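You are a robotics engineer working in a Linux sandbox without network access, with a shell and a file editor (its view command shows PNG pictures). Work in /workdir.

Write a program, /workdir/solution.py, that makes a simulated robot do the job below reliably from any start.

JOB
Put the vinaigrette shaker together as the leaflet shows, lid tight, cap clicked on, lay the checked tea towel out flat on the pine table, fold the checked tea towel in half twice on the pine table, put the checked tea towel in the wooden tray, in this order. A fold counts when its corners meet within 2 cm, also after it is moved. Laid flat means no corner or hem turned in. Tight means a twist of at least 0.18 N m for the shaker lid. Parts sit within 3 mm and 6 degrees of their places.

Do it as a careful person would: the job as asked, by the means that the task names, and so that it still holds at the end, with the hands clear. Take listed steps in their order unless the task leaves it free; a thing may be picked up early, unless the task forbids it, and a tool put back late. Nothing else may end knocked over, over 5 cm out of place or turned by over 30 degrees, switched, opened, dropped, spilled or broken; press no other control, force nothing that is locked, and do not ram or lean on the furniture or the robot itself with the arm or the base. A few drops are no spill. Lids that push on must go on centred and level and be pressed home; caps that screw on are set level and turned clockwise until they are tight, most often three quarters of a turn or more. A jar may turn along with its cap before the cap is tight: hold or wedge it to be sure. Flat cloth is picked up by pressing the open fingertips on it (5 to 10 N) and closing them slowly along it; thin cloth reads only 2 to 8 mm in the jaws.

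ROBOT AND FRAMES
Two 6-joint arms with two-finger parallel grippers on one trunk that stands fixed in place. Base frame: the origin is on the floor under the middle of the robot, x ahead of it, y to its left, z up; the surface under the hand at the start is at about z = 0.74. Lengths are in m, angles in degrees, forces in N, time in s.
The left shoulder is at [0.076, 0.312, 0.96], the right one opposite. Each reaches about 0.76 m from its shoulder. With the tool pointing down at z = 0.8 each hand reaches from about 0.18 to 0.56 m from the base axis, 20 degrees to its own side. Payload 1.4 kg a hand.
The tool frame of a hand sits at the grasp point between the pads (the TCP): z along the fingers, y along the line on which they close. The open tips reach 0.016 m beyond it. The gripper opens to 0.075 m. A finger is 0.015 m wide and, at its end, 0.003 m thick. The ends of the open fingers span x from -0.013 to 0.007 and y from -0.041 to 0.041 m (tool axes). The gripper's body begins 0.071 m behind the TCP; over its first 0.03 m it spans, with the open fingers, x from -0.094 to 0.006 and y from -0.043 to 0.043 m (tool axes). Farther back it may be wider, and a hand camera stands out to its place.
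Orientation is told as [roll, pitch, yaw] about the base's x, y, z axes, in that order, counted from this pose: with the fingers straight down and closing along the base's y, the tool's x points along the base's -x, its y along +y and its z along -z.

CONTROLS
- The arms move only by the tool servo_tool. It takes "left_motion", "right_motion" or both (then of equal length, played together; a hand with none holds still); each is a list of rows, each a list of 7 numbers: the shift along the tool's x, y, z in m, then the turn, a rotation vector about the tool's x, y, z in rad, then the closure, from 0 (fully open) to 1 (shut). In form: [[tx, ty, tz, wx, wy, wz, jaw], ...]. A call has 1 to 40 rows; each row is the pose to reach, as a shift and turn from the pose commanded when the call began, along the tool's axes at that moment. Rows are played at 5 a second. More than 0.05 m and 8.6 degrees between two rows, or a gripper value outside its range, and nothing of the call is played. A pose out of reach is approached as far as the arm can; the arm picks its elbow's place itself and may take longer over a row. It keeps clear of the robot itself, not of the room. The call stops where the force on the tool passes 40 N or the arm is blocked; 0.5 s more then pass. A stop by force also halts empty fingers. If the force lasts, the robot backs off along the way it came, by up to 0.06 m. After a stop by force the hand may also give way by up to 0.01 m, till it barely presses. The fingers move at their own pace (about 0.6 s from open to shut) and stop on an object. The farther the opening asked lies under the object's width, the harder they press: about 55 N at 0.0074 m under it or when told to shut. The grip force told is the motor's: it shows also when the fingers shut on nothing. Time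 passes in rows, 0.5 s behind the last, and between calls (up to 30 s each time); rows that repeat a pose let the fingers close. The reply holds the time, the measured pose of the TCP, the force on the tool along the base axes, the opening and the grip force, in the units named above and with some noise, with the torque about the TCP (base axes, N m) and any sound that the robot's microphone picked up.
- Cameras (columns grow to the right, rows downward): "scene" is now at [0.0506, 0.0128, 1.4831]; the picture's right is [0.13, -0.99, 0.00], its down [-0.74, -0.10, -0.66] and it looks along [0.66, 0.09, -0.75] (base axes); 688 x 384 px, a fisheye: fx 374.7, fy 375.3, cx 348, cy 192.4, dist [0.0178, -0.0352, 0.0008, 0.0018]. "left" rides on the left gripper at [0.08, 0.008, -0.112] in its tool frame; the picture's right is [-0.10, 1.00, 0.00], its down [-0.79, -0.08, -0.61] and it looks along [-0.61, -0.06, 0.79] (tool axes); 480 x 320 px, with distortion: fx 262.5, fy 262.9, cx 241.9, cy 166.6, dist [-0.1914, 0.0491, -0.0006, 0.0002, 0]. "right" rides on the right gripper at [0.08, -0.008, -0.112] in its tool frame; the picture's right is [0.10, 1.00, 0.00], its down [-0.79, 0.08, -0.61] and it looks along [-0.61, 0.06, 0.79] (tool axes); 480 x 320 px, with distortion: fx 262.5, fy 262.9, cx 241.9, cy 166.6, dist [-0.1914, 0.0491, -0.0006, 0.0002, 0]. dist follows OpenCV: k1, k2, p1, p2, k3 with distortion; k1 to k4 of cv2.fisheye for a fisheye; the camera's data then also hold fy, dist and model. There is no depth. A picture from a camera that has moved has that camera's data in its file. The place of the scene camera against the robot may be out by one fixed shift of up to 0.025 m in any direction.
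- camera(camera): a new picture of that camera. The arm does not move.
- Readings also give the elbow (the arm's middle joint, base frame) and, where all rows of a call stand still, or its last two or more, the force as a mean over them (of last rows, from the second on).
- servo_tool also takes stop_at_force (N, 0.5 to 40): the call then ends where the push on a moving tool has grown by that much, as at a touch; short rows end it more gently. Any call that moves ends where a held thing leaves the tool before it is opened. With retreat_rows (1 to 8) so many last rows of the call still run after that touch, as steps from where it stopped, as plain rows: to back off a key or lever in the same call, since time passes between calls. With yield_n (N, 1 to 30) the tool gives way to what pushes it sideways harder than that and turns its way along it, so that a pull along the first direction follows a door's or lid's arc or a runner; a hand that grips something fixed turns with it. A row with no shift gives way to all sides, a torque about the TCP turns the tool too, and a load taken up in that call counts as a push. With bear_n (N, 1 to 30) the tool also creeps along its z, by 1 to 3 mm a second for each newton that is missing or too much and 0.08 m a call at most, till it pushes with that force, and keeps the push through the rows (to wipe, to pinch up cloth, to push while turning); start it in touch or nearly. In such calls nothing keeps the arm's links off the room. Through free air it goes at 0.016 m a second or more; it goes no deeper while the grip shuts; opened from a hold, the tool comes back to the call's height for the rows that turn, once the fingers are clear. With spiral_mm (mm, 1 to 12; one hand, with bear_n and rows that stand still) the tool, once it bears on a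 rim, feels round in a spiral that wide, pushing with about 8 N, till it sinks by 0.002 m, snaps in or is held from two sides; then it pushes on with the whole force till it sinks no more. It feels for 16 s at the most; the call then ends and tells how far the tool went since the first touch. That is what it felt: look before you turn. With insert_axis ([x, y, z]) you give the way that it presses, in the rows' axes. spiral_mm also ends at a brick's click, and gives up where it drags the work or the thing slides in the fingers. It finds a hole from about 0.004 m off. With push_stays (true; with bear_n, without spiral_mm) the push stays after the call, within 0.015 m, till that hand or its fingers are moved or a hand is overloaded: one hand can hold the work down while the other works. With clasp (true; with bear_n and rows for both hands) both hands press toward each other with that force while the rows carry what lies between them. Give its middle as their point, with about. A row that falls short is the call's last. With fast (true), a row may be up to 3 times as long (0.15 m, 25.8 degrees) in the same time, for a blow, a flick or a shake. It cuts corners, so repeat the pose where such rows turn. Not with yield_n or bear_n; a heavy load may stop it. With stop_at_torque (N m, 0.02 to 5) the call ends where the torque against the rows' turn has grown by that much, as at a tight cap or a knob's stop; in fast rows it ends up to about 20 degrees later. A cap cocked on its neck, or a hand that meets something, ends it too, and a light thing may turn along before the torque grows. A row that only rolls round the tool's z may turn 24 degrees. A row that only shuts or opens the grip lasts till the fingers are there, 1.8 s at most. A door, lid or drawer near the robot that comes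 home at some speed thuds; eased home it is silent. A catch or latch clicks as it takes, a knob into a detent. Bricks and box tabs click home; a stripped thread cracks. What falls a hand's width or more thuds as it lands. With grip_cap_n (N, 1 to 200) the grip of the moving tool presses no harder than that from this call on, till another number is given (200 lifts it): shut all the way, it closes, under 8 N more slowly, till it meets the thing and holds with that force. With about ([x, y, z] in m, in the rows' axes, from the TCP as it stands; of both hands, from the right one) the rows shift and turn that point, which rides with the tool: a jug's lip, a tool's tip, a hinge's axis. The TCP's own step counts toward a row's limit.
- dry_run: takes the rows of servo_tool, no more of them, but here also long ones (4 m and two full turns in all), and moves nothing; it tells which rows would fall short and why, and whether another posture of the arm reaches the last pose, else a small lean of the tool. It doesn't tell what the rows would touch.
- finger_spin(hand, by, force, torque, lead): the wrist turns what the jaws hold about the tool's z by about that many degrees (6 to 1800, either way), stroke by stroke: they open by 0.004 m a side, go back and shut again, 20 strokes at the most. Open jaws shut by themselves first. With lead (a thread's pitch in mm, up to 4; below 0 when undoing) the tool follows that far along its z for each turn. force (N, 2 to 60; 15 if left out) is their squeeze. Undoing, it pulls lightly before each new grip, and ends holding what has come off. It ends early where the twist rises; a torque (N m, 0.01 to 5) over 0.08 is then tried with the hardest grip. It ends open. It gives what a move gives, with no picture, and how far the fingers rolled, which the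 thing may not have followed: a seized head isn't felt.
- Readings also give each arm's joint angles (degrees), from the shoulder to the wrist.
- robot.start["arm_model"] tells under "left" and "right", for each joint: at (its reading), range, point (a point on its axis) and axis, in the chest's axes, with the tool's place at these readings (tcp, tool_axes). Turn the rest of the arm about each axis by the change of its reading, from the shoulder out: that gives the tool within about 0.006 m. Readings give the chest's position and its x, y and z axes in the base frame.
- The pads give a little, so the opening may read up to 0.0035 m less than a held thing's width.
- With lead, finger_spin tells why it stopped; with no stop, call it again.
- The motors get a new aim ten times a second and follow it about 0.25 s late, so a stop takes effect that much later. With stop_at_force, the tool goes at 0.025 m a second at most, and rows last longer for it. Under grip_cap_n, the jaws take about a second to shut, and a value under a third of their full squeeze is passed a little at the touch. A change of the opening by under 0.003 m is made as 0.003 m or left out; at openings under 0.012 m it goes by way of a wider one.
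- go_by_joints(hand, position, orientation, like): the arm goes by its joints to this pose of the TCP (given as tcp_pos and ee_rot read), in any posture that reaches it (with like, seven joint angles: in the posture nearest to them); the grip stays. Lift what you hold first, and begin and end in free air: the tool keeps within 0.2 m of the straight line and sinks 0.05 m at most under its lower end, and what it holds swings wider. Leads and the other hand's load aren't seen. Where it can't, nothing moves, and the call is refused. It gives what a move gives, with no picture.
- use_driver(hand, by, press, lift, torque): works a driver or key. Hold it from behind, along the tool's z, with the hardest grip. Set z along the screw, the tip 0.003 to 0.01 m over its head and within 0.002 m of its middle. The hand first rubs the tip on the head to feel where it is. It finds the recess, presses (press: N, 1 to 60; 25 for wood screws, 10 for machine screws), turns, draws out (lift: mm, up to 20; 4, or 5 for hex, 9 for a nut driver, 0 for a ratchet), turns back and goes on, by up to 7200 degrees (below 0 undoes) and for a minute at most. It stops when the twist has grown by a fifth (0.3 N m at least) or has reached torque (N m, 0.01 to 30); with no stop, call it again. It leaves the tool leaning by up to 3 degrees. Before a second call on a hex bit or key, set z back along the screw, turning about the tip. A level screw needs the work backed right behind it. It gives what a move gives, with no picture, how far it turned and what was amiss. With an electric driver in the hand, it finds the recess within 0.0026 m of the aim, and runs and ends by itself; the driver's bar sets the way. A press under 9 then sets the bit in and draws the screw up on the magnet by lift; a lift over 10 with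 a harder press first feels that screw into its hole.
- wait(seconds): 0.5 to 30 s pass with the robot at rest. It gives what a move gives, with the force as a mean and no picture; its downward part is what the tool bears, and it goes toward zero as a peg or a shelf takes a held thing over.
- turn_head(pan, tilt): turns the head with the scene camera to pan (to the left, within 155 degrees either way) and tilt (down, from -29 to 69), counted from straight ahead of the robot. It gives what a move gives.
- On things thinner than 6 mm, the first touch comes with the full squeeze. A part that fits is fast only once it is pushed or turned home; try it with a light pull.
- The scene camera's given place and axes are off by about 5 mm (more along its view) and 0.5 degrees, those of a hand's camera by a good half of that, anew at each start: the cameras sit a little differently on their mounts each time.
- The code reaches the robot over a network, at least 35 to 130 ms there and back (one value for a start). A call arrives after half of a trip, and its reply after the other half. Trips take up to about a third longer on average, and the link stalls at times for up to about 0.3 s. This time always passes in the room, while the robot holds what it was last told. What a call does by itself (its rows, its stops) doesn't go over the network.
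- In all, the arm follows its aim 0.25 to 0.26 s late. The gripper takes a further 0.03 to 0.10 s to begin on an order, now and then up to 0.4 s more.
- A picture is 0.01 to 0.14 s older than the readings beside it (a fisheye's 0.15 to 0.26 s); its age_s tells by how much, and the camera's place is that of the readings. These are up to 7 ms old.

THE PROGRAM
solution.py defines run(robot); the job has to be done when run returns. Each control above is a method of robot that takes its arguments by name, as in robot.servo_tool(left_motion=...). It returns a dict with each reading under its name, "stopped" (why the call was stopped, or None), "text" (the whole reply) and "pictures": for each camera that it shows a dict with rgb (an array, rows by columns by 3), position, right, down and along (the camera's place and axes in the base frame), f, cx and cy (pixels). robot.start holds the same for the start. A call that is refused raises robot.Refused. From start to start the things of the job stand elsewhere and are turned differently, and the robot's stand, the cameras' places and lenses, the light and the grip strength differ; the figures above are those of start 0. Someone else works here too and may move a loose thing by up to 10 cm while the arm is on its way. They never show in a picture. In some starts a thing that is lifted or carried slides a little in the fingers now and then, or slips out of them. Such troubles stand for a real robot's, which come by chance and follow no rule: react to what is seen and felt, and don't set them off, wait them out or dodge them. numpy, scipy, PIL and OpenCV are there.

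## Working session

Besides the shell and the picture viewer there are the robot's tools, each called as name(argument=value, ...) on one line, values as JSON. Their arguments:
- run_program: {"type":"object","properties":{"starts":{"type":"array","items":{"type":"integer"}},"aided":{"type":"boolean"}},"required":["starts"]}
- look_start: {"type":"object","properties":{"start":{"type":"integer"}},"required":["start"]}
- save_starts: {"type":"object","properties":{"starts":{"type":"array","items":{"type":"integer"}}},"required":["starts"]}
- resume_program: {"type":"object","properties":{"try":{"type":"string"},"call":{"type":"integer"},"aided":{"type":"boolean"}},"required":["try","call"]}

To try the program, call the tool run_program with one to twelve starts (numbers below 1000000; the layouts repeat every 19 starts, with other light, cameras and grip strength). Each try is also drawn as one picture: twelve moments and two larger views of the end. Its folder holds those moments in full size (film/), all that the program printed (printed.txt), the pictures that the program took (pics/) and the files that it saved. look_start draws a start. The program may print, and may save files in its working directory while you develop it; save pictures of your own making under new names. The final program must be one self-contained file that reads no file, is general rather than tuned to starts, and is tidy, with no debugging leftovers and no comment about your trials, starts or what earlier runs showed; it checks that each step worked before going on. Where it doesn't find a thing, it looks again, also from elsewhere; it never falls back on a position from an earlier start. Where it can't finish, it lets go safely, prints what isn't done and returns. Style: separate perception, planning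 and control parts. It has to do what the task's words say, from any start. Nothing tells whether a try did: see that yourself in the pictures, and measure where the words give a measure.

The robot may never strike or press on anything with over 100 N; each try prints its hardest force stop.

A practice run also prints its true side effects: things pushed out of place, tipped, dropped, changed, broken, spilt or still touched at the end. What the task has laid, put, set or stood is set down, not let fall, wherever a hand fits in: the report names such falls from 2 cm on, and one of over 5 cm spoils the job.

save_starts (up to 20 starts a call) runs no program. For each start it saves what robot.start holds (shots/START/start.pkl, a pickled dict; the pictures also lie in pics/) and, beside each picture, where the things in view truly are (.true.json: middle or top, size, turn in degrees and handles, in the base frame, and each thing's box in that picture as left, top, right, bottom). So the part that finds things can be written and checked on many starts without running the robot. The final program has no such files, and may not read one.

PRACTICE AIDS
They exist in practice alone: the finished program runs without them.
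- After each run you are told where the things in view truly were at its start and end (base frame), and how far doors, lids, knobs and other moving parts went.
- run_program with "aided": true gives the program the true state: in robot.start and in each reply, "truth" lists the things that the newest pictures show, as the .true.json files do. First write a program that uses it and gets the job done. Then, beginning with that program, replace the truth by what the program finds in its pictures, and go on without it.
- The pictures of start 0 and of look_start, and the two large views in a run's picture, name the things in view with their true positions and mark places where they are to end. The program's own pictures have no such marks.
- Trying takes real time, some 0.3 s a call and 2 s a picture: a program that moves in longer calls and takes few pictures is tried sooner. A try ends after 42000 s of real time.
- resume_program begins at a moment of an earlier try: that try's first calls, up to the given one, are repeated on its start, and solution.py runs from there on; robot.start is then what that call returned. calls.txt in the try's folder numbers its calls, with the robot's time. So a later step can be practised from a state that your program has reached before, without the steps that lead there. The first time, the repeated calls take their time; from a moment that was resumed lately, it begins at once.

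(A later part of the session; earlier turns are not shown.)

```bash
mkdir -p /workdir/dev/src; cd /workdir/dev/src; cat > 10_geometry.py <<'E'
"""Assembles the vinaigrette shaker, then lays out, folds and puts away the tea towel.

The file has five parts: geometry, perception (pictures to things), planning (things to
poses), control (poses to calls on the robot) and the job itself. Lengths are in metres,
angles in degrees, and poses are true ones: the readings are corrected by a calibration
that the robot makes at the start.
"""
import itertools
import math
from dataclasses import dataclass, replace

import cv2
import numpy as np
from scipy import ndimage
from scipy.optimize import least_squares
from scipy.spatial.transform import Rotation

TABLE = 0.74
UP = np.array([0.0, 0.0, 1.0])


class Trouble(Exception):
    """A step of the job did not work out."""


# ======================================================================================
# Geometry
# ======================================================================================

def vec(*parts):
    return np.hstack(parts).astype(float)


def norm(v):
    return np.linalg.norm(v, axis=-1)


def unit(v):
    return v / np.maximum(norm(v), 1e-12)[..., None]


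def heading(angle):
    """The level unit vector at this angle from the base's x."""
    return vec(math.cos(math.radians(angle)), math.sin(math.radians(angle)), 0)


def bearing(v):
    return math.degrees(math.atan2(v[1], v[0]))


def wrap(angle, period=360):
    return (angle + period / 2) % period - period / 2


def angle_between(a, b):
    return math.degrees(math.acos(np.clip(unit(a) @ unit(b), -1, 1)))


def at_height(point, z):
    return vec(point[0], point[1], z)


def rotation(rotvec):
    """The matrix of a rotation vector given in degrees."""
    return cv2.Rodrigues(np.radians(np.asarray(rotvec, float)))[0]


def rotvec_of(matrix):
    return Rotation.from_matrix(matrix).as_rotvec(degrees=True)


def rotation_between(a, b):
    return rotation(unit(np.cross(a, b)) * angle_between(a, b))


def cross2(a, b):
    return a[..., 0] * b[..., 1] - a[..., 1] * b[..., 0]


FINGERS_DOWN = np.diag([-1.0, 1.0, -1.0])


def tool_axes(yaw, lean=0.0, toward=None):
    """Fingers down, turned by yaw, then their tips leant toward a bearing (yaw if none)."""
    side = np.cross(heading(yaw if toward is None else toward), UP)
    return rotation(side * lean) @ rotation(UP * yaw) @ FINGERS_DOWN


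@dataclass
class Pose:
    p: np.ndarray
    R: np.ndarray

    def shifted(self, shift):
        return Pose(self.p + shift, self.R)

    def raised(self, height):
        return self.shifted(UP * height)

    def backed(self, distance):
        return self.shifted(-self.R[:, 2] * distance)

    def turned(self, turn, about):
        return Pose(about + turn @ (self.p - about), turn @ self.R)

    def toward(self, other, share):
        return Pose(self.p + (other.p - self.p) * share,
                    self.R @ rotation(rotvec_of(self.R.T @ other.R) * share))

    def to_base(self, points):
        return self.p + points @ self.R.T

    def to_local(self, points):
        return (points - self.p) @ self.R

    def then(self, local):
        return Pose(self.to_base(local.p), self.R @ local.R)

    def inverse(self):
        return Pose(-self.p @ self.R, self.R.T)


class Chain:
    """The kinematics of one arm, with its joints' stiffness and friction."""

    LOW = np.array([-148.0, -88, 35, -88, -88, -118])
    HIGH = np.array([148.0, 118, 175, 88, 88, 118])
    AXES = np.array([[0.0, 0, 1], [0, 1, 0], [0, 1, 0], [0, 1, 0], [0, 0, 1], [1, 0, 0]])
    LINKS = np.array([[0.02, 0, 0], [0, 0, 0.264], [0.245, 0, 0.06], [0.074, 0, 0], [0, 0, 0],
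                      [0.1663, 0, -0.044]])
    ZERO = np.array([0.0, 0, 90, 0, 0, 0])
    FLANGE = np.array([[0.0, 0, 1], [0, 1, 0], [-1, 0, 0]])
    STIFFNESS = np.radians([80.0, 75, 80, 14, 10, 10])

    def __init__(self, side):
        self.base = vec(0.06, 0.3 * side, 0.96)

    def frames(self, q):
        """The tool's pose, and a point on each joint's axis with that axis."""
        p, R, points, axes = self.base, np.eye(3), [], []
        for axis, angle, link in zip(self.AXES, q - self.ZERO, self.LINKS):
            points.append(p)
            axes.append(R @ axis)
            R = R @ rotation(axis * angle)
            p = p + R @ link
        return Pose(p, R @ self.FLANGE), np.array(points), np.array(axes)

    def forward(self, q):
        return self.frames(q)[0]

    def inverse(self, pose):
        """The joint angles for a pose, or None where it is too far away."""
        wrist = pose.p - pose.R @ vec(0.044, 0, 0.1663) - self.base
        pan = bearing(wrist)
        local = rotation(-UP * pan) @ pose.R
        yaw = math.asin(min(max(local[1, 2], -1), 1))
        pitch = math.atan2(-local[2, 2], local[0, 2])
        hand = rotation((0, math.degrees(pitch), 0)) @ rotation(UP * math.degrees(yaw))
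        rest = hand.T @ local @ self.FLANGE.T
        out = math.hypot(wrist[0], wrist[1]) - 0.02 - 0.074 * math.cos(pitch)
        up = wrist[2] + 0.074 * math.sin(pitch)
        upper, fore = 0.264, math.hypot(0.245, 0.06)
        cosine = (out * out + up * up - upper * upper - fore * fore) / (2 * upper * fore)
        if abs(cosine) > 1:
            return None
        bend = math.acos(cosine)
        shoulder = math.atan2(out, up) - math.atan2(fore * math.sin(bend), upper + fore * cosine)
        elbow = bend + math.atan2(0.06, 0.245)
        return np.degrees([math.radians(pan), shoulder, elbow, pitch - shoulder - elbow + math.pi / 2,
                           yaw, math.atan2(rest[2, 1], rest[1, 1])])

    def margin(self, q):
        return -99.0 if q is None else min((q - self.LOW).min(), (self.HIGH - q).min())

    def deflection(self, q, force):
        """How far the joints' aims have to lead for the tool to push with this force."""
        pose, points, axes = self.frames(q)
        return np.cross(axes, pose.p - points) @ force / self.STIFFNESS

    def play(self, q):
        """How far each joint trails its aim by friction. The shoulder's grows with its load."""
        pose, points, axes = self.frames(q)
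        lever = np.cross(points[[2, 3, 5]] - points[1], -UP) @ axes[1]
        load = abs(lever @ (10.8, 7.1, 13.0))
        return vec(0.42, 0.33 + 0.11 * load, 0.88, 0.85, 0.7, 0.8)
E
cat > 40_control.py <<'E'


# ======================================================================================
# Control
# ======================================================================================

class Arm:
    """One arm: its calibration, its last reading, and the aim that its servo holds."""

    def __init__(self, name, start):
        self.name = name
        self.side = 1 if name == "left" else -1
        self.chain = Chain(self.side)
        self.offset = np.zeros(6)
        self.read(start)
        self.rated_mount = self.chain.forward(self.q).inverse().then(camera_pose(start["pictures"][name]))
        self.mount = self.rated_mount
        self.aim, self.goal = self.q.copy(), self.q.copy()
        self.course = np.zeros(6)
        self.trim = np.zeros((2, 6))
        self.unsure = np.ones(6, bool)
        self.gap = self.opening
        self.load = np.zeros(3)

    def read(self, reply):
        axes = Rotation.from_euler("xyz", reply[self.name + "_ee_rot"], degrees=True).as_matrix()
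        self.q = self.chain.inverse(Pose(vec(reply[self.name + "_tcp_pos"]), axes @ FINGERS_DOWN))
        self.force = vec(reply.get(self.name + "_mean force", reply[self.name + "_force"]))
        self.torque = vec(reply[self.name + "_torque"])
        self.opening = reply[self.name + "_opening"]

    @property
    def pose(self):
        return self.chain.forward(self.q + self.offset)

    @property
    def target(self):
        """The pose that the arm was last sent to."""
        return self.chain.forward(self.goal + self.offset)

    def joints_for(self, pose):
        q = self.chain.inverse(pose)
        return None if q is None else q - self.offset

    def margin(self, pose):
        return self.chain.margin(self.joints_for(pose))

    def outward(self, point):
        """The bearing of a point from this arm's base."""
        return bearing(point - self.chain.base)

    def lead(self, q, course):
        """What the aim has to be ahead by for joints that move the way of `course`."""
        trim = np.where(course > 0, self.trim[0], self.trim[1])
        return course * self.chain.play(q) + abs(course) * trim

    def learn(self, before):
        """After a move through free air, takes in how far the joints really trailed."""
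        moved = ((self.q - before) * self.course > 0.15) & (abs(self.course) > 0.99)
        miss = np.where(moved, self.aim - self.q - self.lead(self.q, self.course), 0)
        astray = self.unsure | (abs(miss) > 0.8)
        self.aim = self.aim - np.where(astray, miss, 0)
        for row, way in enumerate((self.course > 0, self.course < 0)):
            self.trim[row] = np.clip(self.trim[row] + np.where(way & ~astray, 0.8 * miss, 0), -0.8, 0.8)
        self.unsure &= ~moved

    def lose_aim(self):
        """The robot has set a new aim by itself: it is guessed from the force on the tool."""
        self.aim = self.q + self.chain.deflection(self.q, -self.force * (norm(self.force) > 4))
        self.goal = self.q.copy()
        self.course = np.zeros(6)
        self.unsure[:] = True


@dataclass
class Step:
    """One row for one arm: joint angles, the opening, and the force that the tool pushes with."""
    q: np.ndarray
    gap: float
    push: np.ndarray


class Rig:
    """Moves the arms to true poses and takes pictures with true camera poses."""

    WIDEST = 0.075
    ROW_SHIFT, ROW_TURN = 0.048, 8.3

    def __init__(self, robot):
        self.robot = robot
        self.left, self.right = self.arms = Arm("left", robot.start), Arm("right", robot.start)
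        self.scene_error = np.zeros(6)
        self.reply = robot.start

    def other(self, arm):
        return self.left if arm is self.right else self.right

    def call(self, name, **arguments):
        self.reply = getattr(self.robot, name)(**arguments)
        for arm in self.arms:
            arm.read(self.reply)
        return self.reply

    def look(self, arm=None):
        """A picture by this arm's camera, or by the scene camera."""
        name = arm.name if arm else "scene"
        picture = self.robot.camera(camera=name)["pictures"][name]
        if arm is None:
            return View(picture, corrected(camera_pose(picture), self.scene_error))
        arm.q = arm.chain.inverse(camera_pose(picture).then(arm.rated_mount.inverse()))
        return View(picture, arm.pose.then(arm.mount), arm.q, arm.pose)

    def play(self, tracks, hold=2, free=True, **options):
        """Plays tracks of equal length, {arm: [Step]}. Tells why it was stopped, if it was."""
        rows = {arm: self._rows(arm, steps + steps[-1:] * hold) for arm, steps in tracks.items()}
        rows = self._refined(rows)
        count = len(next(iter(rows.values()))) - 1
        for first in range(0, count, 40):
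            batch = {arm: track[first:first + 41] for arm, track in rows.items()}
            before = {arm: arm.q for arm in tracks}
            motions = {arm.name + "_motion": self._relative(arm, track) for arm, track in batch.items()}
            stopped = self.call("servo_tool", **motions, **options)["stopped"]
            for arm, track in batch.items():
                arm.aim, arm.course, step = track[-1]
                arm.goal, arm.gap, arm.load = step.q, step.gap, step.push
                if stopped or "bear_n" in options:
                    arm.lose_aim()
                elif free and hold and first + 40 >= count and not step.push.any():
                    arm.learn(before[arm])
            if stopped:
                return stopped
        return None

    @staticmethod
    def _rows(arm, steps):
        """The aims that make the soft, sticky joints pass through the steps."""
        rows, course, last = [(arm.aim, arm.course, Step(arm.goal, arm.gap, arm.load))], arm.course, arm.goal
        for step in steps:
            course = np.clip(course + (step.q - last) / 0.06, -1, 1)
            last = step.q
            aim = step.q + arm.lead(step.q, course) + arm.chain.deflection(step.q, step.push)
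            rows.append((np.clip(aim, Chain.LOW + 0.5, Chain.HIGH - 0.5), course, step))
        return rows

    def _refined(self, rows):
        """Splits rows that are longer than the servo takes."""
        parts = 1
        for arm, track in rows.items():
            poses = [arm.chain.forward(row[0]) for row in track]
            sizes = [max(norm(b.p - a.p) / self.ROW_SHIFT, norm(rotvec_of(a.R.T @ b.R)) / self.ROW_TURN)
                     for a, b in zip(poses, poses[1:])]
            parts = np.maximum(parts, np.ceil(sizes)).astype(int)
        return {arm: track[:1] + [(a[0] + (b[0] - a[0]) * k / n, b[1], b[2])
                                  for a, b, n in zip(track, track[1:], parts) for k in range(1, n + 1)]
                for arm, track in rows.items()}

    def _relative(self, arm, track):
        origin = arm.chain.forward(track[0][0]).inverse()
        rows = []
        for aim, _, step in track[1:]:
            pose = origin.then(arm.chain.forward(aim))
            closure = min(max(1 - step.gap / self.WIDEST, 0), 1)
            rows.append(vec(pose.p, np.radians(rotvec_of(pose.R)), closure).tolist())
        return rows

    def follow(self, routes, pace=0.03, gap=None, push=None, least=1, **options):
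        """Takes the arms together along {arm: [Pose]}, by their joints from pose to pose."""
        knots = {}
        for arm, poses in routes.items():
            joints = [arm.joints_for(pose) for pose in poses]
            if min(arm.chain.margin(q) for q in joints) < 0:
                raise Trouble(f"a pose is out of the {arm.name} arm's reach")
            knots[arm] = np.array([arm.goal] + joints)
        lengths = np.max([[self._length(arm, a, b, pace) for a, b in zip(q, q[1:])]
                          for arm, q in knots.items()], axis=0)
        marks = np.r_[0, np.cumsum(lengths + 1e-6)]
        count = max(least, math.ceil(marks[-1]) + (marks[-1] > 2))
        shares = np.arange(1, count + 1) / count
        places = marks[-1] * (shares - 0.06 * np.sin(2 * np.pi * shares))
        tracks = {}
        for arm, q in knots.items():
            joints = np.array([np.interp(places, marks, column) for column in q.T]).T
            end_gap = arm.gap if gap is None else gap
            end_push = np.zeros(3) if push is None else push
            tracks[arm] = [Step(row, arm.gap + (end_gap - arm.gap) * share, arm.load + (end_push - arm.load) * share)
                           for row, share in zip(joints, shares)]
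        return self.play(tracks, **options)

    @staticmethod
    def _length(arm, a, b, pace):
        """The number of rows that the way between two postures takes."""
        poses = [arm.chain.forward(a + (b - a) * share) for share in (0, 0.5, 1)]
        return sum(max(norm(v.p - u.p) / pace, norm(rotvec_of(u.R.T @ v.R)) / 5.8) for u, v in zip(poses, poses[1:]))

    def straight(self, goals, **options):
        """Takes the tools together in straight lines to {arm: Pose}."""
        count = max(math.ceil(max(norm(pose.p - arm.target.p) / 0.02, norm(rotvec_of(arm.target.R.T @ pose.R)) / 8))
                    for arm, pose in goals.items()) or 1
        return self.follow({arm: [arm.target.toward(pose, k / count) for k in range(1, count + 1)]
                            for arm, pose in goals.items()}, **options)

    def settle(self, goals, within=0.001, tries=4):
        """Works off what friction has left between the tools and {arm: Pose}."""
        for _ in range(tries):
            tracks = {}
            for arm, pose in goals.items():
                wanted = arm.joints_for(pose)
                error = wanted - arm.q
                if norm(pose.p - arm.pose.p) > within or abs(error).max() > 0.5:
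                    worth = abs(error) > (0.08, 0.08, 0.08, 0.12, 0.15, 0.3)
                    slack = np.clip((arm.aim - arm.q) / arm.chain.play(arm.q), -0.7, 0.7)
                    arm.course = np.where(worth, np.sign(error), slack)
                    arm.goal = np.where(worth, wanted, arm.q)
                    tracks[arm] = [Step(arm.goal, arm.gap, np.zeros(3))]
            trace("settle", [round(1000 * norm(pose.p - arm.pose.p), 1) for arm, pose in goals.items()], level=2)  #DBG
            if not tracks:
                break
            self.play(tracks)

    def grip(self, arms, gap, rows=1, hold=2, **options):
        """Sets the opening while the arms keep their aims."""
        motions = {}
        for arm in arms:
            gaps = np.linspace(arm.gap, gap, rows + 1)[1:].tolist() + [gap] * hold
            motions[arm.name + "_motion"] = [[0.0] * 6 + [min(max(1 - g / self.WIDEST, 0), 1)] for g in gaps]
            arm.gap = gap
        if self.call("servo_tool", **motions, **options)["stopped"]:
            for arm in arms:
                arm.lose_aim()
E
cat > 20_view.py <<'E'


# ======================================================================================
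# Perception
# ======================================================================================

def camera_pose(picture):
    """The camera's pose as the robot reports it."""
    u, _, v = np.linalg.svd(np.array([picture["right"], picture["down"], picture["along"]], float).T)
    return Pose(vec(picture["position"]), u @ v)


def corrected(pose, error):
    """A camera's pose after a shift (mm) and a turn about its own axes (degrees)."""
    return Pose(pose.p + error[:3] / 1000, pose.R @ rotation(error[3:]))


class View:
    """A picture with its camera. One from a hand also knows that hand's joints and pose."""

    def __init__(self, picture, pose, q=None, hand=None):
        self.rgb = np.asarray(picture["rgb"])
        self.pose, self.rated_pose, self.q, self.hand = pose, camera_pose(picture), q, hand
        self.focal = vec(picture["f"], picture["fy"])
        self.centre = vec(picture["cx"], picture["cy"])
        self.dist = vec(picture["dist"])
        self.fisheye = picture["model"] == "fisheye"
        trace_view(self)  #DBG

    def smooth(self, sigma=0.7):
        return cv2.GaussianBlur(self.rgb.astype(np.float32), (0, 0), sigma)

    def project(self, points, pose=None):
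        """The pixels of points; those far outside the field of view land off the picture."""
        x, y, z = np.moveaxis((pose or self.pose).to_local(np.asarray(points, float)), -1, 0)
        k, off_axis = self.dist, np.hypot(x, y)
        if self.fisheye:
            angle = np.arctan2(off_axis, z)
            a2 = angle * angle
            scale = angle * (1 + a2 * (k[0] + a2 * (k[1] + a2 * (k[2] + a2 * k[3])))) / np.maximum(off_axis, 1e-9)
            return np.stack([x * scale, y * scale], -1) * self.focal + self.centre
        depth = np.maximum(z, off_axis / 2 + 1e-6)
        x, y = x / depth, y / depth
        r2 = x * x + y * y
        scale = 1 + r2 * (k[0] + r2 * (k[1] + r2 * k[4]))
        return np.stack([x * scale + 2 * k[2] * x * y + k[3] * (r2 + 2 * x * x),
                         y * scale + 2 * k[3] * x * y + k[2] * (r2 + 2 * y * y)], -1) * self.focal + self.centre

    def rays(self, pixels):
        pixels = np.asarray(pixels, float)
        matrix = np.array([[self.focal[0], 0, self.centre[0]], [0, self.focal[1], self.centre[1]], [0, 0, 1]])
        flat = pixels.reshape(-1, 1, 2)
        if self.fisheye:
            plane = cv2.fisheye.undistortPoints(flat, matrix, self.dist)
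        else:
            plane = cv2.undistortPointsIter(flat, matrix, self.dist, None, None, (3, 30, 1e-8))
        rays = unit(np.c_[plane.reshape(-1, 2), np.ones(len(flat))]) @ self.pose.R.T
        return rays.reshape(pixels.shape[:-1] + (3,))

    def on_level(self, pixels, z):
        rays = self.rays(pixels)
        return self.pose.p + rays * ((z - self.pose.p[2]) / np.minimum(rays[..., 2], -0.02))[..., None]

    def shows(self, pixels, border=2):
        height, width = self.rgb.shape[:2]
        return ((pixels >= border) & (pixels <= (width - 1 - border, height - 1 - border))).all(-1)

    def from_above(self, image, grid, z=TABLE):
        """An image of this view, resampled onto a level grid; zero where it shows nothing."""
        pixels = self.project(grid.points(z)).astype(np.float32)
        return cv2.remap(image, pixels[..., 0], pixels[..., 1], cv2.INTER_LINEAR)


@dataclass
class Grid:
    """A map of a part of the table: rows run along x, columns along y."""
    x: tuple
    y: tuple
    cell: float

    def points(self, z):
        xs, ys = np.arange(*self.x, self.cell), np.arange(*self.y, self.cell)
        return np.stack(np.broadcast_arrays(xs[:, None], ys[None, :], z), -1)

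    def place(self, cells):
        return np.asarray(cells) * self.cell + (self.x[0], self.y[0])

    def cells(self, places):
        return (np.asarray(places)[..., :2] - (self.x[0], self.y[0])) / self.cell


WORKTOP = Grid((0.16, 0.80), (-0.72, 0.56), 0.004)


def sample(image, pixels):
    return ndimage.map_coordinates(image, [pixels[..., 1], pixels[..., 0]], order=1, mode="nearest")


def disc(radius):
    return cv2.getStructuringElement(cv2.MORPH_ELLIPSE, (2 * radius + 1, 2 * radius + 1))


def grown(mask, radius):
    """A mask grown by so many pixels, or shrunk if the radius is negative."""
    operation = cv2.dilate if radius > 0 else cv2.erode
    return operation(mask.astype(np.uint8), disc(abs(radius))) > 0


class Colours:
    """Colour cues of a view, taken against the pine so that light and colour cast drop out."""

    def __init__(self, view):
        self.image = view.smooth()
        logs = np.log(self.image + 3)
        blue, green = logs[..., 2] - logs[..., 0], logs[..., 1] - logs[..., 0]
        top = self.image.max(2)
        pine = (blue < -0.55) & (green > 0.55 * blue) & (green < -0.05) & (top > 40)
        pine &= top > 0.75 * np.median(top[pine]) if pine.any() else pine
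        if pine.sum() < 200:
            self.pine, pine_blue, pine_green = np.percentile(top, 70), -0.95, -0.33
        else:
            self.pine, pine_blue, pine_green = (np.median(cue[pine]) for cue in (top, blue, green))
        self.brightness = top / self.pine
        self.blue, self.green = blue - pine_blue, green - pine_green
        self.dark = self.brightness < 0.3
        self.pale = np.clip(self.blue / 0.8, 0, 1)


def steepest_fall(image, pixels, normals, reach):
    """Where along each normal an image falls most steeply: the offsets and the falls."""
    offsets = np.arange(-reach - 2, reach + 2.01, 0.5)
    profiles = sample(image, pixels[:, None] + normals[:, None] * offsets[:, None])
    falls = profiles[:, :-6] - profiles[:, 6:]
    middles = offsets[3:-3]
    best = np.argmax(falls * (1 - 0.3 * (middles / (reach + 1)) ** 2), axis=1)
    near = np.clip(best[:, None] + np.arange(-1, 7), 0, len(offsets) - 2)
    weights = np.take_along_axis(np.maximum(-np.diff(profiles), 0), near, 1) ** 2 + 1e-12
    return (weights * (offsets[near] + 0.25)).sum(1) / weights.sum(1), falls[np.arange(len(best)), best]


@dataclass
class Slab:
    """A rectangular thing on the table; yaw is the bearing of its length."""
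    centre: np.ndarray
    yaw: float
    size: tuple

    @property
    def axes(self):
        return np.array([heading(self.yaw)[:2], heading(self.yaw + 90)[:2]])

    def corners(self):
        return self.centre + np.array([[-1, -1], [1, -1], [1, 1], [-1, 1]]) * self.size / 2 @ self.axes

    def distance(self, points):
        """The level distance of points from the outline, negative inside."""
        beyond = abs((np.asarray(points)[..., :2] - self.centre) @ self.axes.T) - np.divide(self.size, 2)
        return norm(np.maximum(beyond, 0)) + np.minimum(beyond.max(-1), 0)

    def outline(self, spacing, inset=0.0):
        """Points along the four sides, less an inset at the corners, with their outward normals."""
        corners, points, normals = self.corners(), [], []
        for a, b in zip(corners, np.roll(corners, -1, 0)):
            along = unit(b - a)
            steps = np.arange(inset, norm(b - a) - inset, spacing)
            points.append(a + steps[:, None] * along)
            normals.append(np.tile((along[1], -along[0]), (len(steps), 1)))
        return np.vstack(points), np.vstack(normals)


def best_rectangle(inside, around, grid, size, yaws):
    """The rectangle that is best filled by one map and ringed by another, with its score."""
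    span = int(norm(vec(size)) / 2 / grid.cell) + 6
    offsets = (np.indices((2 * span + 1,) * 2).transpose(1, 2, 0) - span) * grid.cell
    best = (-np.inf, None)
    for yaw in yaws:
        distance = Slab(np.zeros(2), yaw, size).distance(offsets)
        score = 0
        for image, zone in ((inside, (distance < 0) & (distance > -0.03)), (around, (distance > 0) & (distance < 0.016))):
            score = score + cv2.filter2D(image.astype(np.float32), -1, (zone / zone.sum()).astype(np.float32),
                                         borderType=cv2.BORDER_CONSTANT)
        cell = np.unravel_index(score.argmax(), score.shape)
        if score[cell] / 2 > best[0]:
            best = (score[cell] / 2, Slab(grid.place(cell), float(yaw), size))
    return best


BOARD_SIZE, BOARD_HEIGHT = (0.24, 0.17), 0.007


def find_board(view):
    """The white prep board, roughly, or None."""
    colours = Colours(view)
    lit = view.from_above((~colours.dark).astype(np.float32), WORKTOP, TABLE + 0.005)
    pale = view.from_above(colours.pale, WORKTOP, TABLE + 0.005)
    score, board = best_rectangle(lit * (pale > 0.6), lit * (pale < 0.4), WORKTOP, BOARD_SIZE, range(-90, 90, 3))
    return board if score > 0.7 else None


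def fingertip_pixels(view, mount):
    """The pixels of the two open fingers' ends, seen dark against whatever lies behind them."""
    brightness, found = view.smooth().max(2), []
    for u, v in view.project(FINGER_ENDS, mount).astype(int):
        window = cv2.resize(brightness[v - 28:v + 28, u - 28:u + 28], None, fx=4, fy=4)
        finger = window < (np.percentile(window, 3) + np.percentile(window[:56], 30)) / 2
        labels, count = ndimage.label(finger)
        if not count:
            return np.full((2, 2), np.nan)
        rows, columns = np.nonzero(labels == 1 + np.argmax(np.bincount(labels.ravel())[1:]))
        end = rows < rows.min() + 8
        found.append(vec(u - 28.5 + (columns[end].mean() + 0.5) / 4, v - 28.5 + rows.min() / 4))
    return np.array(found)


FINGER_ENDS = np.array([[0.007, -0.039, 0.016], [0.007, 0.039, 0.016]])
E
cat > 22_calibration.py <<'E'


class Calibration:
    """Fits the arms' joint offsets, the cameras' mounts and the board's place to pictures.

    The unknowns are, for each arm, six joint offsets and its camera's shift and turn,
    then the scene camera's shift and turn, then the board's shift and turn.
    """

    ARM_SPREAD = vec([1.5, 3, 3, 3, 2, 3], [5] * 3, [0.3] * 3)
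    SPREAD = vec(ARM_SPREAD, ARM_SPREAD, [14] * 3, [0.5] * 3, [40, 40, 5])

    def __init__(self, arms, board):
        self.arms, self.first_board = arms, board
        self.x = np.zeros(len(self.SPREAD))
        self.shots = []

    def offset(self, arm, x):
        return x[12 * self.arms.index(arm):][:6]

    def mount(self, arm, x):
        return corrected(arm.rated_mount, x[12 * self.arms.index(arm):][6:12])

    def board(self, x):
        return replace(self.first_board, centre=self.first_board.centre + x[30:32] / 1000,
                       yaw=self.first_board.yaw + x[32])

    def camera(self, arm, view, x):
        if arm is None:
            return corrected(view.rated_pose, x[24:30])
        return arm.chain.forward(view.q + self.offset(arm, x)).then(self.mount(arm, x))

    def add(self, arm, view):
        colours = Colours(view)
        tips = fingertip_pixels(view, arm.rated_mount) if arm else None
        self.shots.append((arm, view, colours.pale, grown(colours.dark, 4), tips))

    def _outline(self, camera, x):
        """The board's outline as a camera sees it: its foot on near sides, its top on far ones."""
        points, normals = self.board(x).outline(0.006, inset=0.016)
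        near = ((camera.p[:2] - points) * normals).sum(1) > 0
        z = TABLE + np.where(near, 0.0005, BOARD_HEIGHT - 0.0005)
        return np.c_[points, z], np.c_[-normals[:, 1], normals[:, 0], 0 * z]

    def _edges(self, shot, reach):
        """The pixels where a picture shows the outline, with the outline's normals there."""
        arm, view, pale, dark, _ = shot
        camera = self.camera(arm, view, self.x)
        points, tangents = self._outline(camera, self.x)
        pixels = view.project(points, camera)
        along = unit(view.project(points + tangents * 0.002, camera) - pixels)
        normals = np.c_[-along[:, 1], along[:, 0]]
        offsets, falls = steepest_fall(pale, pixels, normals, reach)
        found = pixels + normals * offsets[:, None]
        good = (falls > 0.35) & view.shows(found, 4) & (sample(dark.astype(np.float32), found) < 0.1)
        return good, found[good], normals[good]

    def _misses(self, shot, edges, x):
        arm, view = shot[:2]
        good, found, normals = edges
        camera = self.camera(arm, view, x)
        return ((view.project(self._outline(camera, x)[0][good], camera) - found) * normals).sum(1)

    def _priors(self, x):
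        """Everything is near its rated value, and the offsets hardly shift the tool."""
        terms = [x / self.SPREAD]
        for arm in self.arms:
            mine = [shot for shot in self.shots if shot[0] is arm]
            for reach in (0.28, 0.42):
                q = arm.chain.inverse(Pose(at_height(arm.chain.base + heading(-20 * arm.side) * reach, 0.82), FINGERS_DOWN))
                terms.append((arm.chain.forward(q + self.offset(arm, x)).p - arm.chain.forward(q).p) / 0.005)
            if mine:
                tips = np.nanmedian([shot[4] for shot in mine], axis=0)
                misses = mine[0][1].project(FINGER_ENDS, self.mount(arm, x)) - tips
                terms.append(np.nan_to_num(misses).ravel() / 0.4)
        return np.concatenate(terms)

    def solve(self, reaches):
        """Refines the fit, seeking edges within each reach (pixels) in turn."""
        for reach in reaches:
            edges = [self._edges(shot, reach if shot[0] else min(reach, 8)) for shot in self.shots]
            scale = max(reach / 5, 0.8)

            def residuals(x):
                misses = np.concatenate([self._misses(shot, found, x) * (1 if shot[0] else 3)
                                         for shot, found in zip(self.shots, edges)])
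                softened = np.sign(misses) * np.sqrt(np.log1p((misses / scale) ** 2))
                return np.r_[0.3 * softened, self._priors(x)]

            self.x = least_squares(residuals, self.x, x_scale=self.SPREAD, max_nfev=6, diff_step=None).x

    def support(self, arm):
        """For each picture of an arm (None: the scene camera), the edge points that fit."""
        shots = [shot for shot in self.shots if shot[0] is arm]
        return [int((abs(self._misses(shot, self._edges(shot, 4), self.x)) < 1.5).sum()) for shot in shots]
E
cd /workdir; cat > dev/dbg.py <<'E'

import pickle, time, zlib, base64, traceback
np.set_printoptions(precision=3, suppress=True, linewidth=200)
LOG = {'calls': [], 'views': [], 'lines': [], 'states': {}, 'data': []}
TRUTH = {}
CALL0 = [0]
def ncall(): return CALL0[0] + len(LOG['calls'])
def trace(*a, level=1):
    s = f'[{ncall()}] ' + ' '.join(f'{x:.4g}' if isinstance(x, (float, np.floating)) else str(x).replace('np.float64', '') for x in a)
    LOG['lines'].append(s)
    if level == 0: print(s)
def trace_view(v): v.call = ncall(); v.truth = dict(TRUTH); LOG['views'].append(v)
def keep(name, *a): LOG['data'].append((ncall(), name, a))
KNOWN = {h + x for h in ('left', 'right') for x in ['_tcp_pos', '_ee_rot', '_force', '_torque', '_opening', '_grip_force', '_joint angles', '_elbow', '_mean force', " joints allow a turn about the tool's z of"]} | {'time', 'chest position', 'chest axes', 'head pan, tilt'}
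class Spy:
    def __init__(s, robot):
        s.robot = robot; s.start = robot.start; s.Refused = robot.Refused; s.note(robot.start); s.t0 = time.time()
    def note(s, r):
        for t in r.get('truth') or []: TRUTH[t['name']] = t
    def __getattr__(s, name):
        def f(**a):
            r = getattr(s.robot, name)(**a); s.note(r)
            LOG['calls'].append((name, a, {k: v for k, v in r.items() if k != 'pictures'}))
            extra = [l for l in r['text'].split('\n') if l.split(':')[0] not in KNOWN]
            if extra and name != 'camera': trace('   >', ' | '.join(extra)[:300])
            return r
        return f
def plain(o):
    if isinstance(o, (Pose, View, Slab, Arm, Chain)) or hasattr(o, '__dataclass_fields__') or type(o).__name__ in ('Scene', 'World'):
        return ('@', type(o).__name__, {k: plain(v) for k, v in o.__dict__.items()})
    if isinstance(o, dict): return {k: plain(v) for k, v in o.items()}
    if isinstance(o, list): return [plain(v) for v in o]
    if isinstance(o, tuple): return tuple(plain(v) for v in o)
    return o
def unplain(o):
    if isinstance(o, tuple) and len(o) == 3 and isinstance(o[0], str) and o[0] == '@':
        x = object.__new__(globals()[o[1]]); x.__dict__.update({k: unplain(v) for k, v in o[2].items()}); return x
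    if isinstance(o, dict): return {k: unplain(v) for k, v in o.items()}
    if isinstance(o, list): return [unplain(v) for v in o]
    if isinstance(o, tuple): return tuple(unplain(v) for v in o)
    return o
def checkpoint(name, rig, extra=None):
    LOG['states'][name] = (ncall(), pickle.dumps(plain((rig.arms, rig.scene_error, extra)))); trace('checkpoint', name)
def restore(robot, blob):
    n, s = pickle.loads(zlib.decompress(base64.b64decode(blob))); CALL0[0] = n
    rig = object.__new__(Rig); rig.robot = robot; rig.reply = robot.start
    rig.arms, rig.scene_error, extra = unplain(pickle.loads(s)); rig.left, rig.right = rig.arms
    return rig, extra
def save_log(robot):
    open('trace.txt', 'w').write('\n'.join(LOG['lines']) + '\n')
    pickle.dump(plain(LOG), open('log.pkl', 'wb')); print('real', round(time.time() - robot.t0), 'calls', ncall())
def debug_run(robot, body):
    robot = Spy(robot)
    try: body(robot)
    except Exception: trace(traceback.format_exc()[-900:], level=0)
    finally: save_log(robot)
def load_log(name): return unplain(pickle.load(open(f'/workdir/runs/{name}/log.pkl', 'rb')))
E
cat > dev/build.py <<'E'
"""build.py final | build.py EXPERIMENT.py [try checkpoint]"""
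import sys, glob, pickle, zlib, base64
def source(debug):
    s = ''.join(open(f).read() for f in sorted(glob.glob('/workdir/dev/src/*.py')))
    if debug: return s + open('/workdir/dev/dbg.py').read()
    return ''.join(l for l in s.splitlines(True) if '#DBG' not in l)
if __name__ == '__main__':
    if sys.argv[1] == 'final': s = source(False)
    else:
        s = source(True)
        if len(sys.argv) > 2:
            st = pickle.load(open(f'/workdir/runs/{sys.argv[2]}/log.pkl', 'rb'))['states'][sys.argv[3]]
            s += f'\nBLOB = {base64.b64encode(zlib.compress(pickle.dumps(st)))!r}\n'; print('resume', sys.argv[2], 'call', st[0])
        s += '\n' + open(sys.argv[1]).read() + '\ndef run(robot): debug_run(robot, body)\n'
    compile(s, 'solution.py', 'exec'); open('/workdir/solution.py', 'w').write(s)
E
cat > dev/env.py <<'E'
import sys; sys.path.insert(0,'/workdir/dev')
import build, mont, glob, json
open('/tmp/sol_dev.py','w').write(build.source(True)); sys.path.insert(0,'/tmp')
from sol_dev import *
import sol_dev
def show(ims,cols=2,scale=1.0,out='/workdir/view/a.png'): mont.mont([np.ascontiguousarray(i) for i in ims],out,cols,scale)
E
cat > dev/c1.py <<'E'
from env import *
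for s in (3,4,17,22,23,36):
    L=pickle.load(open(f'/workdir/runs/013_start{s}/log.pkl','rb')); st=pickle.load(open(f'/workdir/shots/{s%19}/start.pkl','rb'))
    arms=(Arm('left',st),Arm('right',st)); V={'left':[],'right':[],'scene':[]}
    for n,a,r,cmd,pics in L:
        if n=='camera':
            h=a['camera']; p=pics[h]; arm={'left':arms[0],'right':arms[1]}.get(h)
            V[h].append(View(p,camera_pose(p),arm and arm.chain.inverse(camera_pose(p).then(arm.rated_mount.inverse()))))
    t=time.time(); b=find_board(V['scene'][0]); t1=time.time()
    c=Calibration(arms,b); c.add(None,V['scene'][0])
    for a in arms:
        for v in V[a.name][::4]: c.add(a,v)
    c.solve((40,25,12,6,3))
    print(s,b.centre,b.yaw,round(t1-t,1),round(time.time()-t1,1),c.board(c.x).centre,round(c.board(c.x).yaw,1),c.x[24:30].round(1),c.support(None))
    for i,a in enumerate(arms): print('   ',c.x[12*i:12*i+12].round(1),c.support(a))
E
cd dev; python c1.py
```

```text
Traceback (most recent call last):
  File "/workdir/dev/c1.py", line 13, in <module>
    c.solve((40,25,12,6,3))
    ~~~~~~~^^^^^^^^^^^^^^^^
  File "/tmp/sol_dev.py", line 490, in solve
    self.x = least_squares(residuals, self.x, x_scale=self.SPREAD, max_nfev=6, diff_step=None).x
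             ~~~~~~~~~~~~~^^^^^^^^^^^^^^^^^^^^^^^^^^^^^^^^^^^^^^^^^^^^^^^^^^^^^^^^^^^^^^^^^^^^
  File "/tmp/sol_dev.py", line 485, in residuals
    misses = np.concatenate([self._misses(shot, found, x) * (1 if shot[0] else 3)
                             ~~~~~~~~~~~~^^^^^^^^^^^^^^^^
  File "/tmp/sol_dev.py", line 462, in _misses
    return ((view.project(self._outline(camera, x)[0][good], camera) - found) * normals).sum(1)
                          ~~~~~~~~~~~~~~~~~~~~~~~~~~~^^^^^^
IndexError: boolean index did not match indexed array along axis 0; size of axis is 118 but size of corresponding boolean axis is 116
```

```bash
cd /workdir/dev; python - <<'E'
import re
def sub(f,a,b):
    s=open(f).read(); assert s.count(a)==1,(f,a,s.count(a)); open(f,'w').write(s.replace(a,b))
sub('src/20_view.py',"steps = np.arange(inset, norm(b - a) - inset, spacing)","steps = np.linspace(inset, norm(b - a) - inset, int(norm(b - a) / spacing + 0.01))")
s=open('src/22_calibration.py').read()
a=s.index("            scale = max(reach / 5, 0.8)"); b=s.index("    def support")
s=s[:a]+'''
            def misses(x):
                return np.concatenate([self._misses(shot, found, x) * (1 if shot[0] else 3)
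                                       for shot, found in zip(self.shots, edges)])

            self.x = robust_fit(misses, self._priors, self.x, self.SPREAD, max(reach / 5, 0.8), weight=0.3)

'''+s[b:]
open('src/22_calibration.py','w').write(s)
sub('src/20_view.py','''@dataclass
class Slab:''','''def robust_fit(misses, priors, x, spread, scale, weight=1.0):
    """One linearised least-squares step in which misses well over `scale` count for little."""
    def linearised(function):
        value = function(x)
        return value, np.array([(function(x + step) - value) / 0.01 for step in np.diag(0.01 * spread)]).T

    (miss, slope), (prior, prior_slope) = linearised(misses), linearised(priors)
    step = np.zeros(len(x))
    for _ in range(12):
        weights = (weight / scale) ** 2 / (1 + ((miss + slope @ step) / scale) ** 2)
        step = -np.linalg.solve(slope.T * weights @ slope + prior_slope.T @ prior_slope,
                                slope.T * weights @ miss + prior_slope.T @ prior)
    return x + step * spread


@dataclass
class Slab:''')
sub('src/10_geometry.py',"from scipy.optimize import least_squares\n","")
E
cat > ed.py <<'E'
def sub(f,a,b,n=1):
    f='/workdir/dev/src/'+f if '/' not in f else f
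    s=open(f).read(); assert s.count(a)==n,(f,a,s.count(a)); open(f,'w').write(s.replace(a,b))
def cut(f,a,b,new):
    """replace from start of a up to (not including) b; b=None: to the end"""
    f='/workdir/dev/src/'+f if '/' not in f else f
    s=open(f).read(); assert s.count(a)==1,(f,a,s.count(a)); i=s.index(a); j=len(s) if b is None else s.index(b,i+len(a)); open(f,'w').write(s[:i]+new+s[j:])
E
python c1.py
```

```text
3 [0.352 0.26 ] 0.0 0.3 1.0 [0.346 0.255] 0.7 [-10.7  -9.1  12.   -0.1  -0.1  -0.2] [128]
    [ 0.1  1.2 -1.   3.1  2.  -1.6  1.2 -0.5 -1.8 -0.2  0.   0. ] [75, 119, 113, 100, 82, 116]
    [ 0.3 -0.1  0.3 -0.5  1.2 -0.7 -0.4  0.4 -1.3 -0.4 -0.2 -0.1] [103, 119, 95, 108, 70, 83]
4 [0.368 0.244] 0.0 0.3 1.0 [0.346 0.255] 0.7 [-12.4   7.8  -5.3  -0.5  -0.4  -0.2] [122]
    [ 0.3  1.5 -1.   3.5  0.3  3.  -3.1  2.6  8.7 -0.3  0.   0.2] [62, 120, 102, 99, 53, 59]
    [ 0.5  0.4 -0.5  0.6  0.5  3.7  5.3  2.7 -5.2 -0.3 -0.3 -0.1] [121, 111, 122, 122, 29, 86]
17 [0.348 0.232] 0.0 0.3 1.0 [0.358 0.25 ] 0.8 [ 7.2 12.7  2.3  0.1 -0.3 -0.3] [126]
    [-0.2 -0.3  0.4 -1.2  1.3 -1.6  1.5 -1.3 -0.2 -0.2  0.  -0. ] [55, 123, 108, 98, 106, 107]
    [ 1.3 -1.5  1.8 -5.1 -0.1 -1.5  1.2  0.1  5.4  0.1  0.1 -0.1] [113, 112, 40, 77, 65, 110]
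22 [0.356 0.236] 0.0 0.3 1.0 [0.346 0.254] 0.6 [-5.  13.8  2.3 -0.2 -0.4 -0.4] [128]
    [ 0.1  1.2 -1.   3.   1.8 -1.3  2.7 -4.5 -2.2 -0.2 -0.5 -0.2] [76, 119, 113, 102, 87, 115]
    [ 0.4 -0.1  0.4 -0.5  1.  -0.6 -1.3  1.8  3.1 -0.1 -0.1  0. ] [106, 120, 96, 109, 70, 82]
23 [0.352 0.228] 0.0 0.3 1.0 [0.345 0.254] 0.7 [-10.1  19.    6.7   0.1  -0.4  -0.4] [123]
    [ 0.5  1.4 -1.   3.5  0.   3.4  1.6  4.  -1.   0.  -0.1  0.2] [41, 120, 105, 103, 75, 97]
    [ 0.5  0.5 -0.5  0.8  0.5  3.3  3.   1.9 -0.5 -0.2 -0.1 -0. ] [122, 112, 122, 122, 29, 88]
36 [0.336 0.252] 0.0 0.3 1.0 [0.359 0.251] 0.8 [19.8 -4.1  2.8  0.2 -0.2 -0.3] [127]
    [-0.1 -0.3  0.2 -1.1  1.4 -1.9 -2.   1.4  6.4 -0.1  0.2  0. ] [66, 122, 111, 98, 85, 109]
    [ 0.9 -1.6  1.7 -5.2  0.4 -1.8  1.1  1.1 -2.9  0.1  0.1  0.1] [114, 111, 65, 75, 64, 84]
```

```bash
cd /workdir/dev; cat > c1.py <<'E'
from env import *
D=pickle.load(open('err.pkl','rb'))
for s in (3,4,17,22,23,36):
    L=pickle.load(open(f'/workdir/runs/013_start{s}/log.pkl','rb')); st=pickle.load(open(f'/workdir/shots/{s%19}/start.pkl','rb'))
    arms=(Arm('left',st),Arm('right',st)); V={'left':[],'right':[],'scene':[]}
    for n,a,r,cmd,pics in L:
        if n=='camera':
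            h=a['camera']; p=pics[h]; arm={'left':arms[0],'right':arms[1]}.get(h)
            V[h].append(View(p,camera_pose(p),arm and arm.chain.inverse(camera_pose(p).then(arm.rated_mount.inverse()))))
    b=find_board(V['scene'][0])
    c=Calibration(arms,b); c.add(None,V['scene'][0])
    for a in arms:
        for v in V[a.name][::int(sys.argv[1])]: c.add(a,v)
    c.solve((40,25,12,6,3,3,3))
    B=c.board(c.x); G=Pose(vec(.355,.25,0),np.eye(3)).then(Pose(vec(B.centre,0),rotation(UP*B.yaw)).inverse())
    print(s,B.centre,round(B.yaw,1))
    for i,a in enumerate(arms):
        E=[];M=[]
        for q,p,R,m,sd,n in D[s,a.name]:
            meas=Pose(p+m[:3],rotation(np.degrees(m[3:]))@R).then(a.rated_mount)
            cal=G.then(a.chain.forward(q+c.offset(a,c.x)).then(c.mount(a,c.x)))
            inv=c.mount(a,c.x).inverse()
            E.append(np.r_[(cal.then(inv).p-meas.then(inv).p)*1000,rotvec_of(cal.R@meas.R.T)]); M.append((meas.then(inv).p-p)*1000)
            if s==4 and len(sys.argv)>2: print('      ',q.round().astype(int),E[-1].round(1),M[-1].round(1))
        print('   ',np.mean(E,0).round(1),np.std(E,0).round(1),'tcp err',np.mean(M,0).round(1),np.std(M,0).round(1))
E
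python c1.py 4 v
```

```text
3 [0.346 0.255] 0.7
    [ 1.8 -1.  -0.   0.1  0.4  0. ] [1.5 1.1 1.  0.2 0.2 0.2] tcp err [ 0.4  2.7 -2.9] [2.2 1.7 2.5]
    [ 5.5  1.6  0.7 -0.1  0.8  0.2] [4.  3.7 2.4 0.7 0.4 0.3] tcp err [-3.1 -2.4 -0.5] [4.3 3.6 2.5]
4 [0.346 0.255] 0.7
       [ 13  -3 115  53  -1   2] [ 1.8  0.7  0.4  0.4  0.4 -0.3] [-2.  -2.7 -2.9]
       [  3 -20 134  37   3  28] [ 1.5 -0.4  1.5  0.2  0.3 -0.2] [-0.2  0.1 -5.5]
       [  3  -3 112  55   1  27] [ 0.4 -1.2 -0.1  0.3  0.1 -0.2] [ 0.8  0.7 -2.6]
       [  0  -7 118  46   2  27] [ 0.9 -1.5  0.1  0.2  0.1 -0.1] [ 0.4  1.3 -4.3]
       [-5  0 89 75  3 89] [ 7.8 -0.6 -0.8  0.   1.3 -0.3] [-3.9 -1.4 -4.3]
       [-16  -5 123  44   4  98] [ 1.3  0.8 -0.1 -0.2  0.4  0.2] [ 1.8 -1.8 -5.4]
       [ -6   4 106  70   0 -82] [ 0.2 -1.8 -0.9  0.5  0.   0.2] [-2.7  1.4 -1. ]
       [-12   7 100  68   0 -36] [ 1.7 -2.9 -0.5  0.3  0.4  0.3] [-2.8  4.9 -0.9]
       [ -8  -5 117  58  -3 -99] [ 0.7 -1.8 -0.1  0.3  0.1  0.2] [-3.1  1.  -4.7]
       [-11   6  95  77  -1 -59] [ 1.8 -2.9 -0.3  0.5  0.3  0.3] [-3.4  4.3 -1.3]
       [ -3 -41 141  39 -13 -87] [ 0.5 -4.4  5.   0.3  0.3  0.2] [  0.5   3.2 -14.1]
       [-18  20  80  77   0 -56] [ 0.1 -3.1 -3.7  0.2  0.1  0.3] [-1.7  5.6  0.3]
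       [-19  -4 114  57  -3 -85] [ 0.3 -2.6  0.2  0.1 -0.   0.3] [-2.   4.6 -5.4]
       [-22   1 108  52  -4 -76] [-0.3 -3.5 -0.7  0.2 -0.3  0.3] [-0.7  5.9 -6.5]
       [-23   5  90  72  -2 -81] [ 1.  -2.5  0.5 -0.2  0.   0.3] [-2.2  5.  -6.4]
    [ 1.3 -1.9  0.   0.2  0.2  0.1] [1.9 1.4 1.7 0.2 0.3 0.2] tcp err [-1.4  2.1 -4.3] [1.7 2.8 3.3]
       [ 52   4 108  19  -6 -60] [ 6.7  4.3  0.2 -0.6  0.9  0.5] [-5.7 -5.7 -3.9]
       [ 53  13 107  11  -6 -66] [ 7.3  4.5  0.4 -0.4  0.8  0.6] [-6.  -6.3 -4.6]
       [ 51  19 101  24  -2 -28] [ 5.1  3.2  0.7 -0.4  0.8  0.4] [-5.  -4.  -3.1]
       [ 56  26  76  44  -4 -71] [ 9.1  2.4  1.  -0.2  1.4  1. ] [-8.3 -5.4 -4.7]
       [ 59  28  67  59  -2 -58] [ 6.3  1.4  2.1 -0.4  1.   0.6] [-6.1 -4.4 -5. ]
       [ 57  -6 123  23  -1 -12] [ 4.6  3.9 -0.8 -0.4  0.6  0.3] [-4.6 -4.  -0.4]
       [ 62  15 100  32  -5 -87] [ 7.7  2.   1.  -0.2  1.   0.2] [-6.1 -5.4 -4.5]
       [ 63 -15 131  21  -4 -33] [ 4.5  4.3  0.3 -0.5  0.6  0.3] [-4.6 -5.3 -2.3]
       [ 59  13  79  70  -1 -13] [ 3.8 -0.1  3.5 -0.5  1.1  0.5] [-4.2 -0.6 -4.3]
       [ 48  -3 145 -18   9  98] [13.2  5.7 -2.   0.   1.9  0.4] [-8.5 -5.7  2.9]
       [ 62  16  80  54  -1 -23] [ 3.4  1.   1.9 -0.4  0.5  0.3] [-3.6 -2.3 -3.8]
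       [ 52   8 124 -12   7  88] [ 92.2 -17.5  25.5   3.2  14.5   4.3] [-87.9  17.6 -24.8]
       [61 20 67 62  1  9] [ 1.5  2.6  1.  -0.5  0.4 -0.2] [-1.1 -2.7 -1.9]
       [ 70   8 120   9  -4 -37] [ 4.4  4.4  1.8 -0.2  0.8  0.3] [-4.1 -5.9 -4.8]
       [ 61   8 118   7   3  29] [ 9.3  4.4 -0.7 -0.   0.9 -0. ] [-8.2 -3.8  0.5]
       [61 28 83 36  4 70] [ 9.7 -1.7  2.2  0.3  1.3  0.2] [-6.3  2.3 -2.1]
       [63 31 77 53  1 35] [ 7.4 -0.2  1.8  0.1  1.2  0.1] [-6.1  0.7 -2.2]
       [62 42 63 55  1 75] [ 7.7 -2.   3.4  0.3  1.7  0.2] [-4.2  2.4 -3.8]
    [11.3  1.3  2.4 -0.   1.7  0.6] [19.8  5.1  5.8  0.8  3.1  0.9] tcp err [-10.   -2.1  -4.1] [19.   5.5  5.4]
17 [0.358 0.25 ] 0.8
    [ 0.1  0.9 -0.9 -0.2 -0.  -0.4] [1.4 1.3 0.9 0.2 0.2 0.3] tcp err [-0.   0.5  1.1] [1.6 1.5 1.4]
    [ 1.9  3.6 -0.5 -0.3  0.1  0.4] [2.9 2.6 2.6 0.4 0.3 0.3] tcp err [-10.2  11.1  11.5] [4.3 4.2 4.5]
22 [0.346 0.254] 0.6
    [ 1.7 -0.5  0.  -0.1  0.4 -0.1] [1.3 1.3 1.1 0.2 0.2 0.2] tcp err [ 0.7  2.2 -2.8] [2.2 1.9 2.6]
    [ 5.5  3.   0.9 -0.4  0.7  0.3] [4.2 2.  1.6 0.4 0.5 0.3] tcp err [-3.1 -3.4 -1.9] [4.5 1.9 1.8]
23 [0.345 0.254] 0.7
    [ 1.2 -0.6 -0.4  0.1  0.2 -0. ] [1.8 1.3 1.3 0.2 0.4 0.2] tcp err [-1.1  1.2 -3.6] [2.1 2.9 3.1]
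    [ 6.5  4.2  1.8 -0.6  1.   0.3] [3.9 2.6 1.6 0.3 0.6 0.3] tcp err [-5.2 -5.1 -4.2] [2.8 2.9 2.5]
36 [0.359 0.251] 0.8
    [-0.7  0.1 -0.7 -0.1 -0.1 -0.3] [1.2 1.5 1.  0.3 0.3 0.2] tcp err [0.3 1.  1.6] [1.5 2.  1.4]
    [-15.2  -4.7  -2.6   1.5  -2.6  -0.4] [65.7 26.9 11.5  6.2 10.   3.1] tcp err [ 6.9 17.3 15.3] [64.5 25.9 13.3]
```

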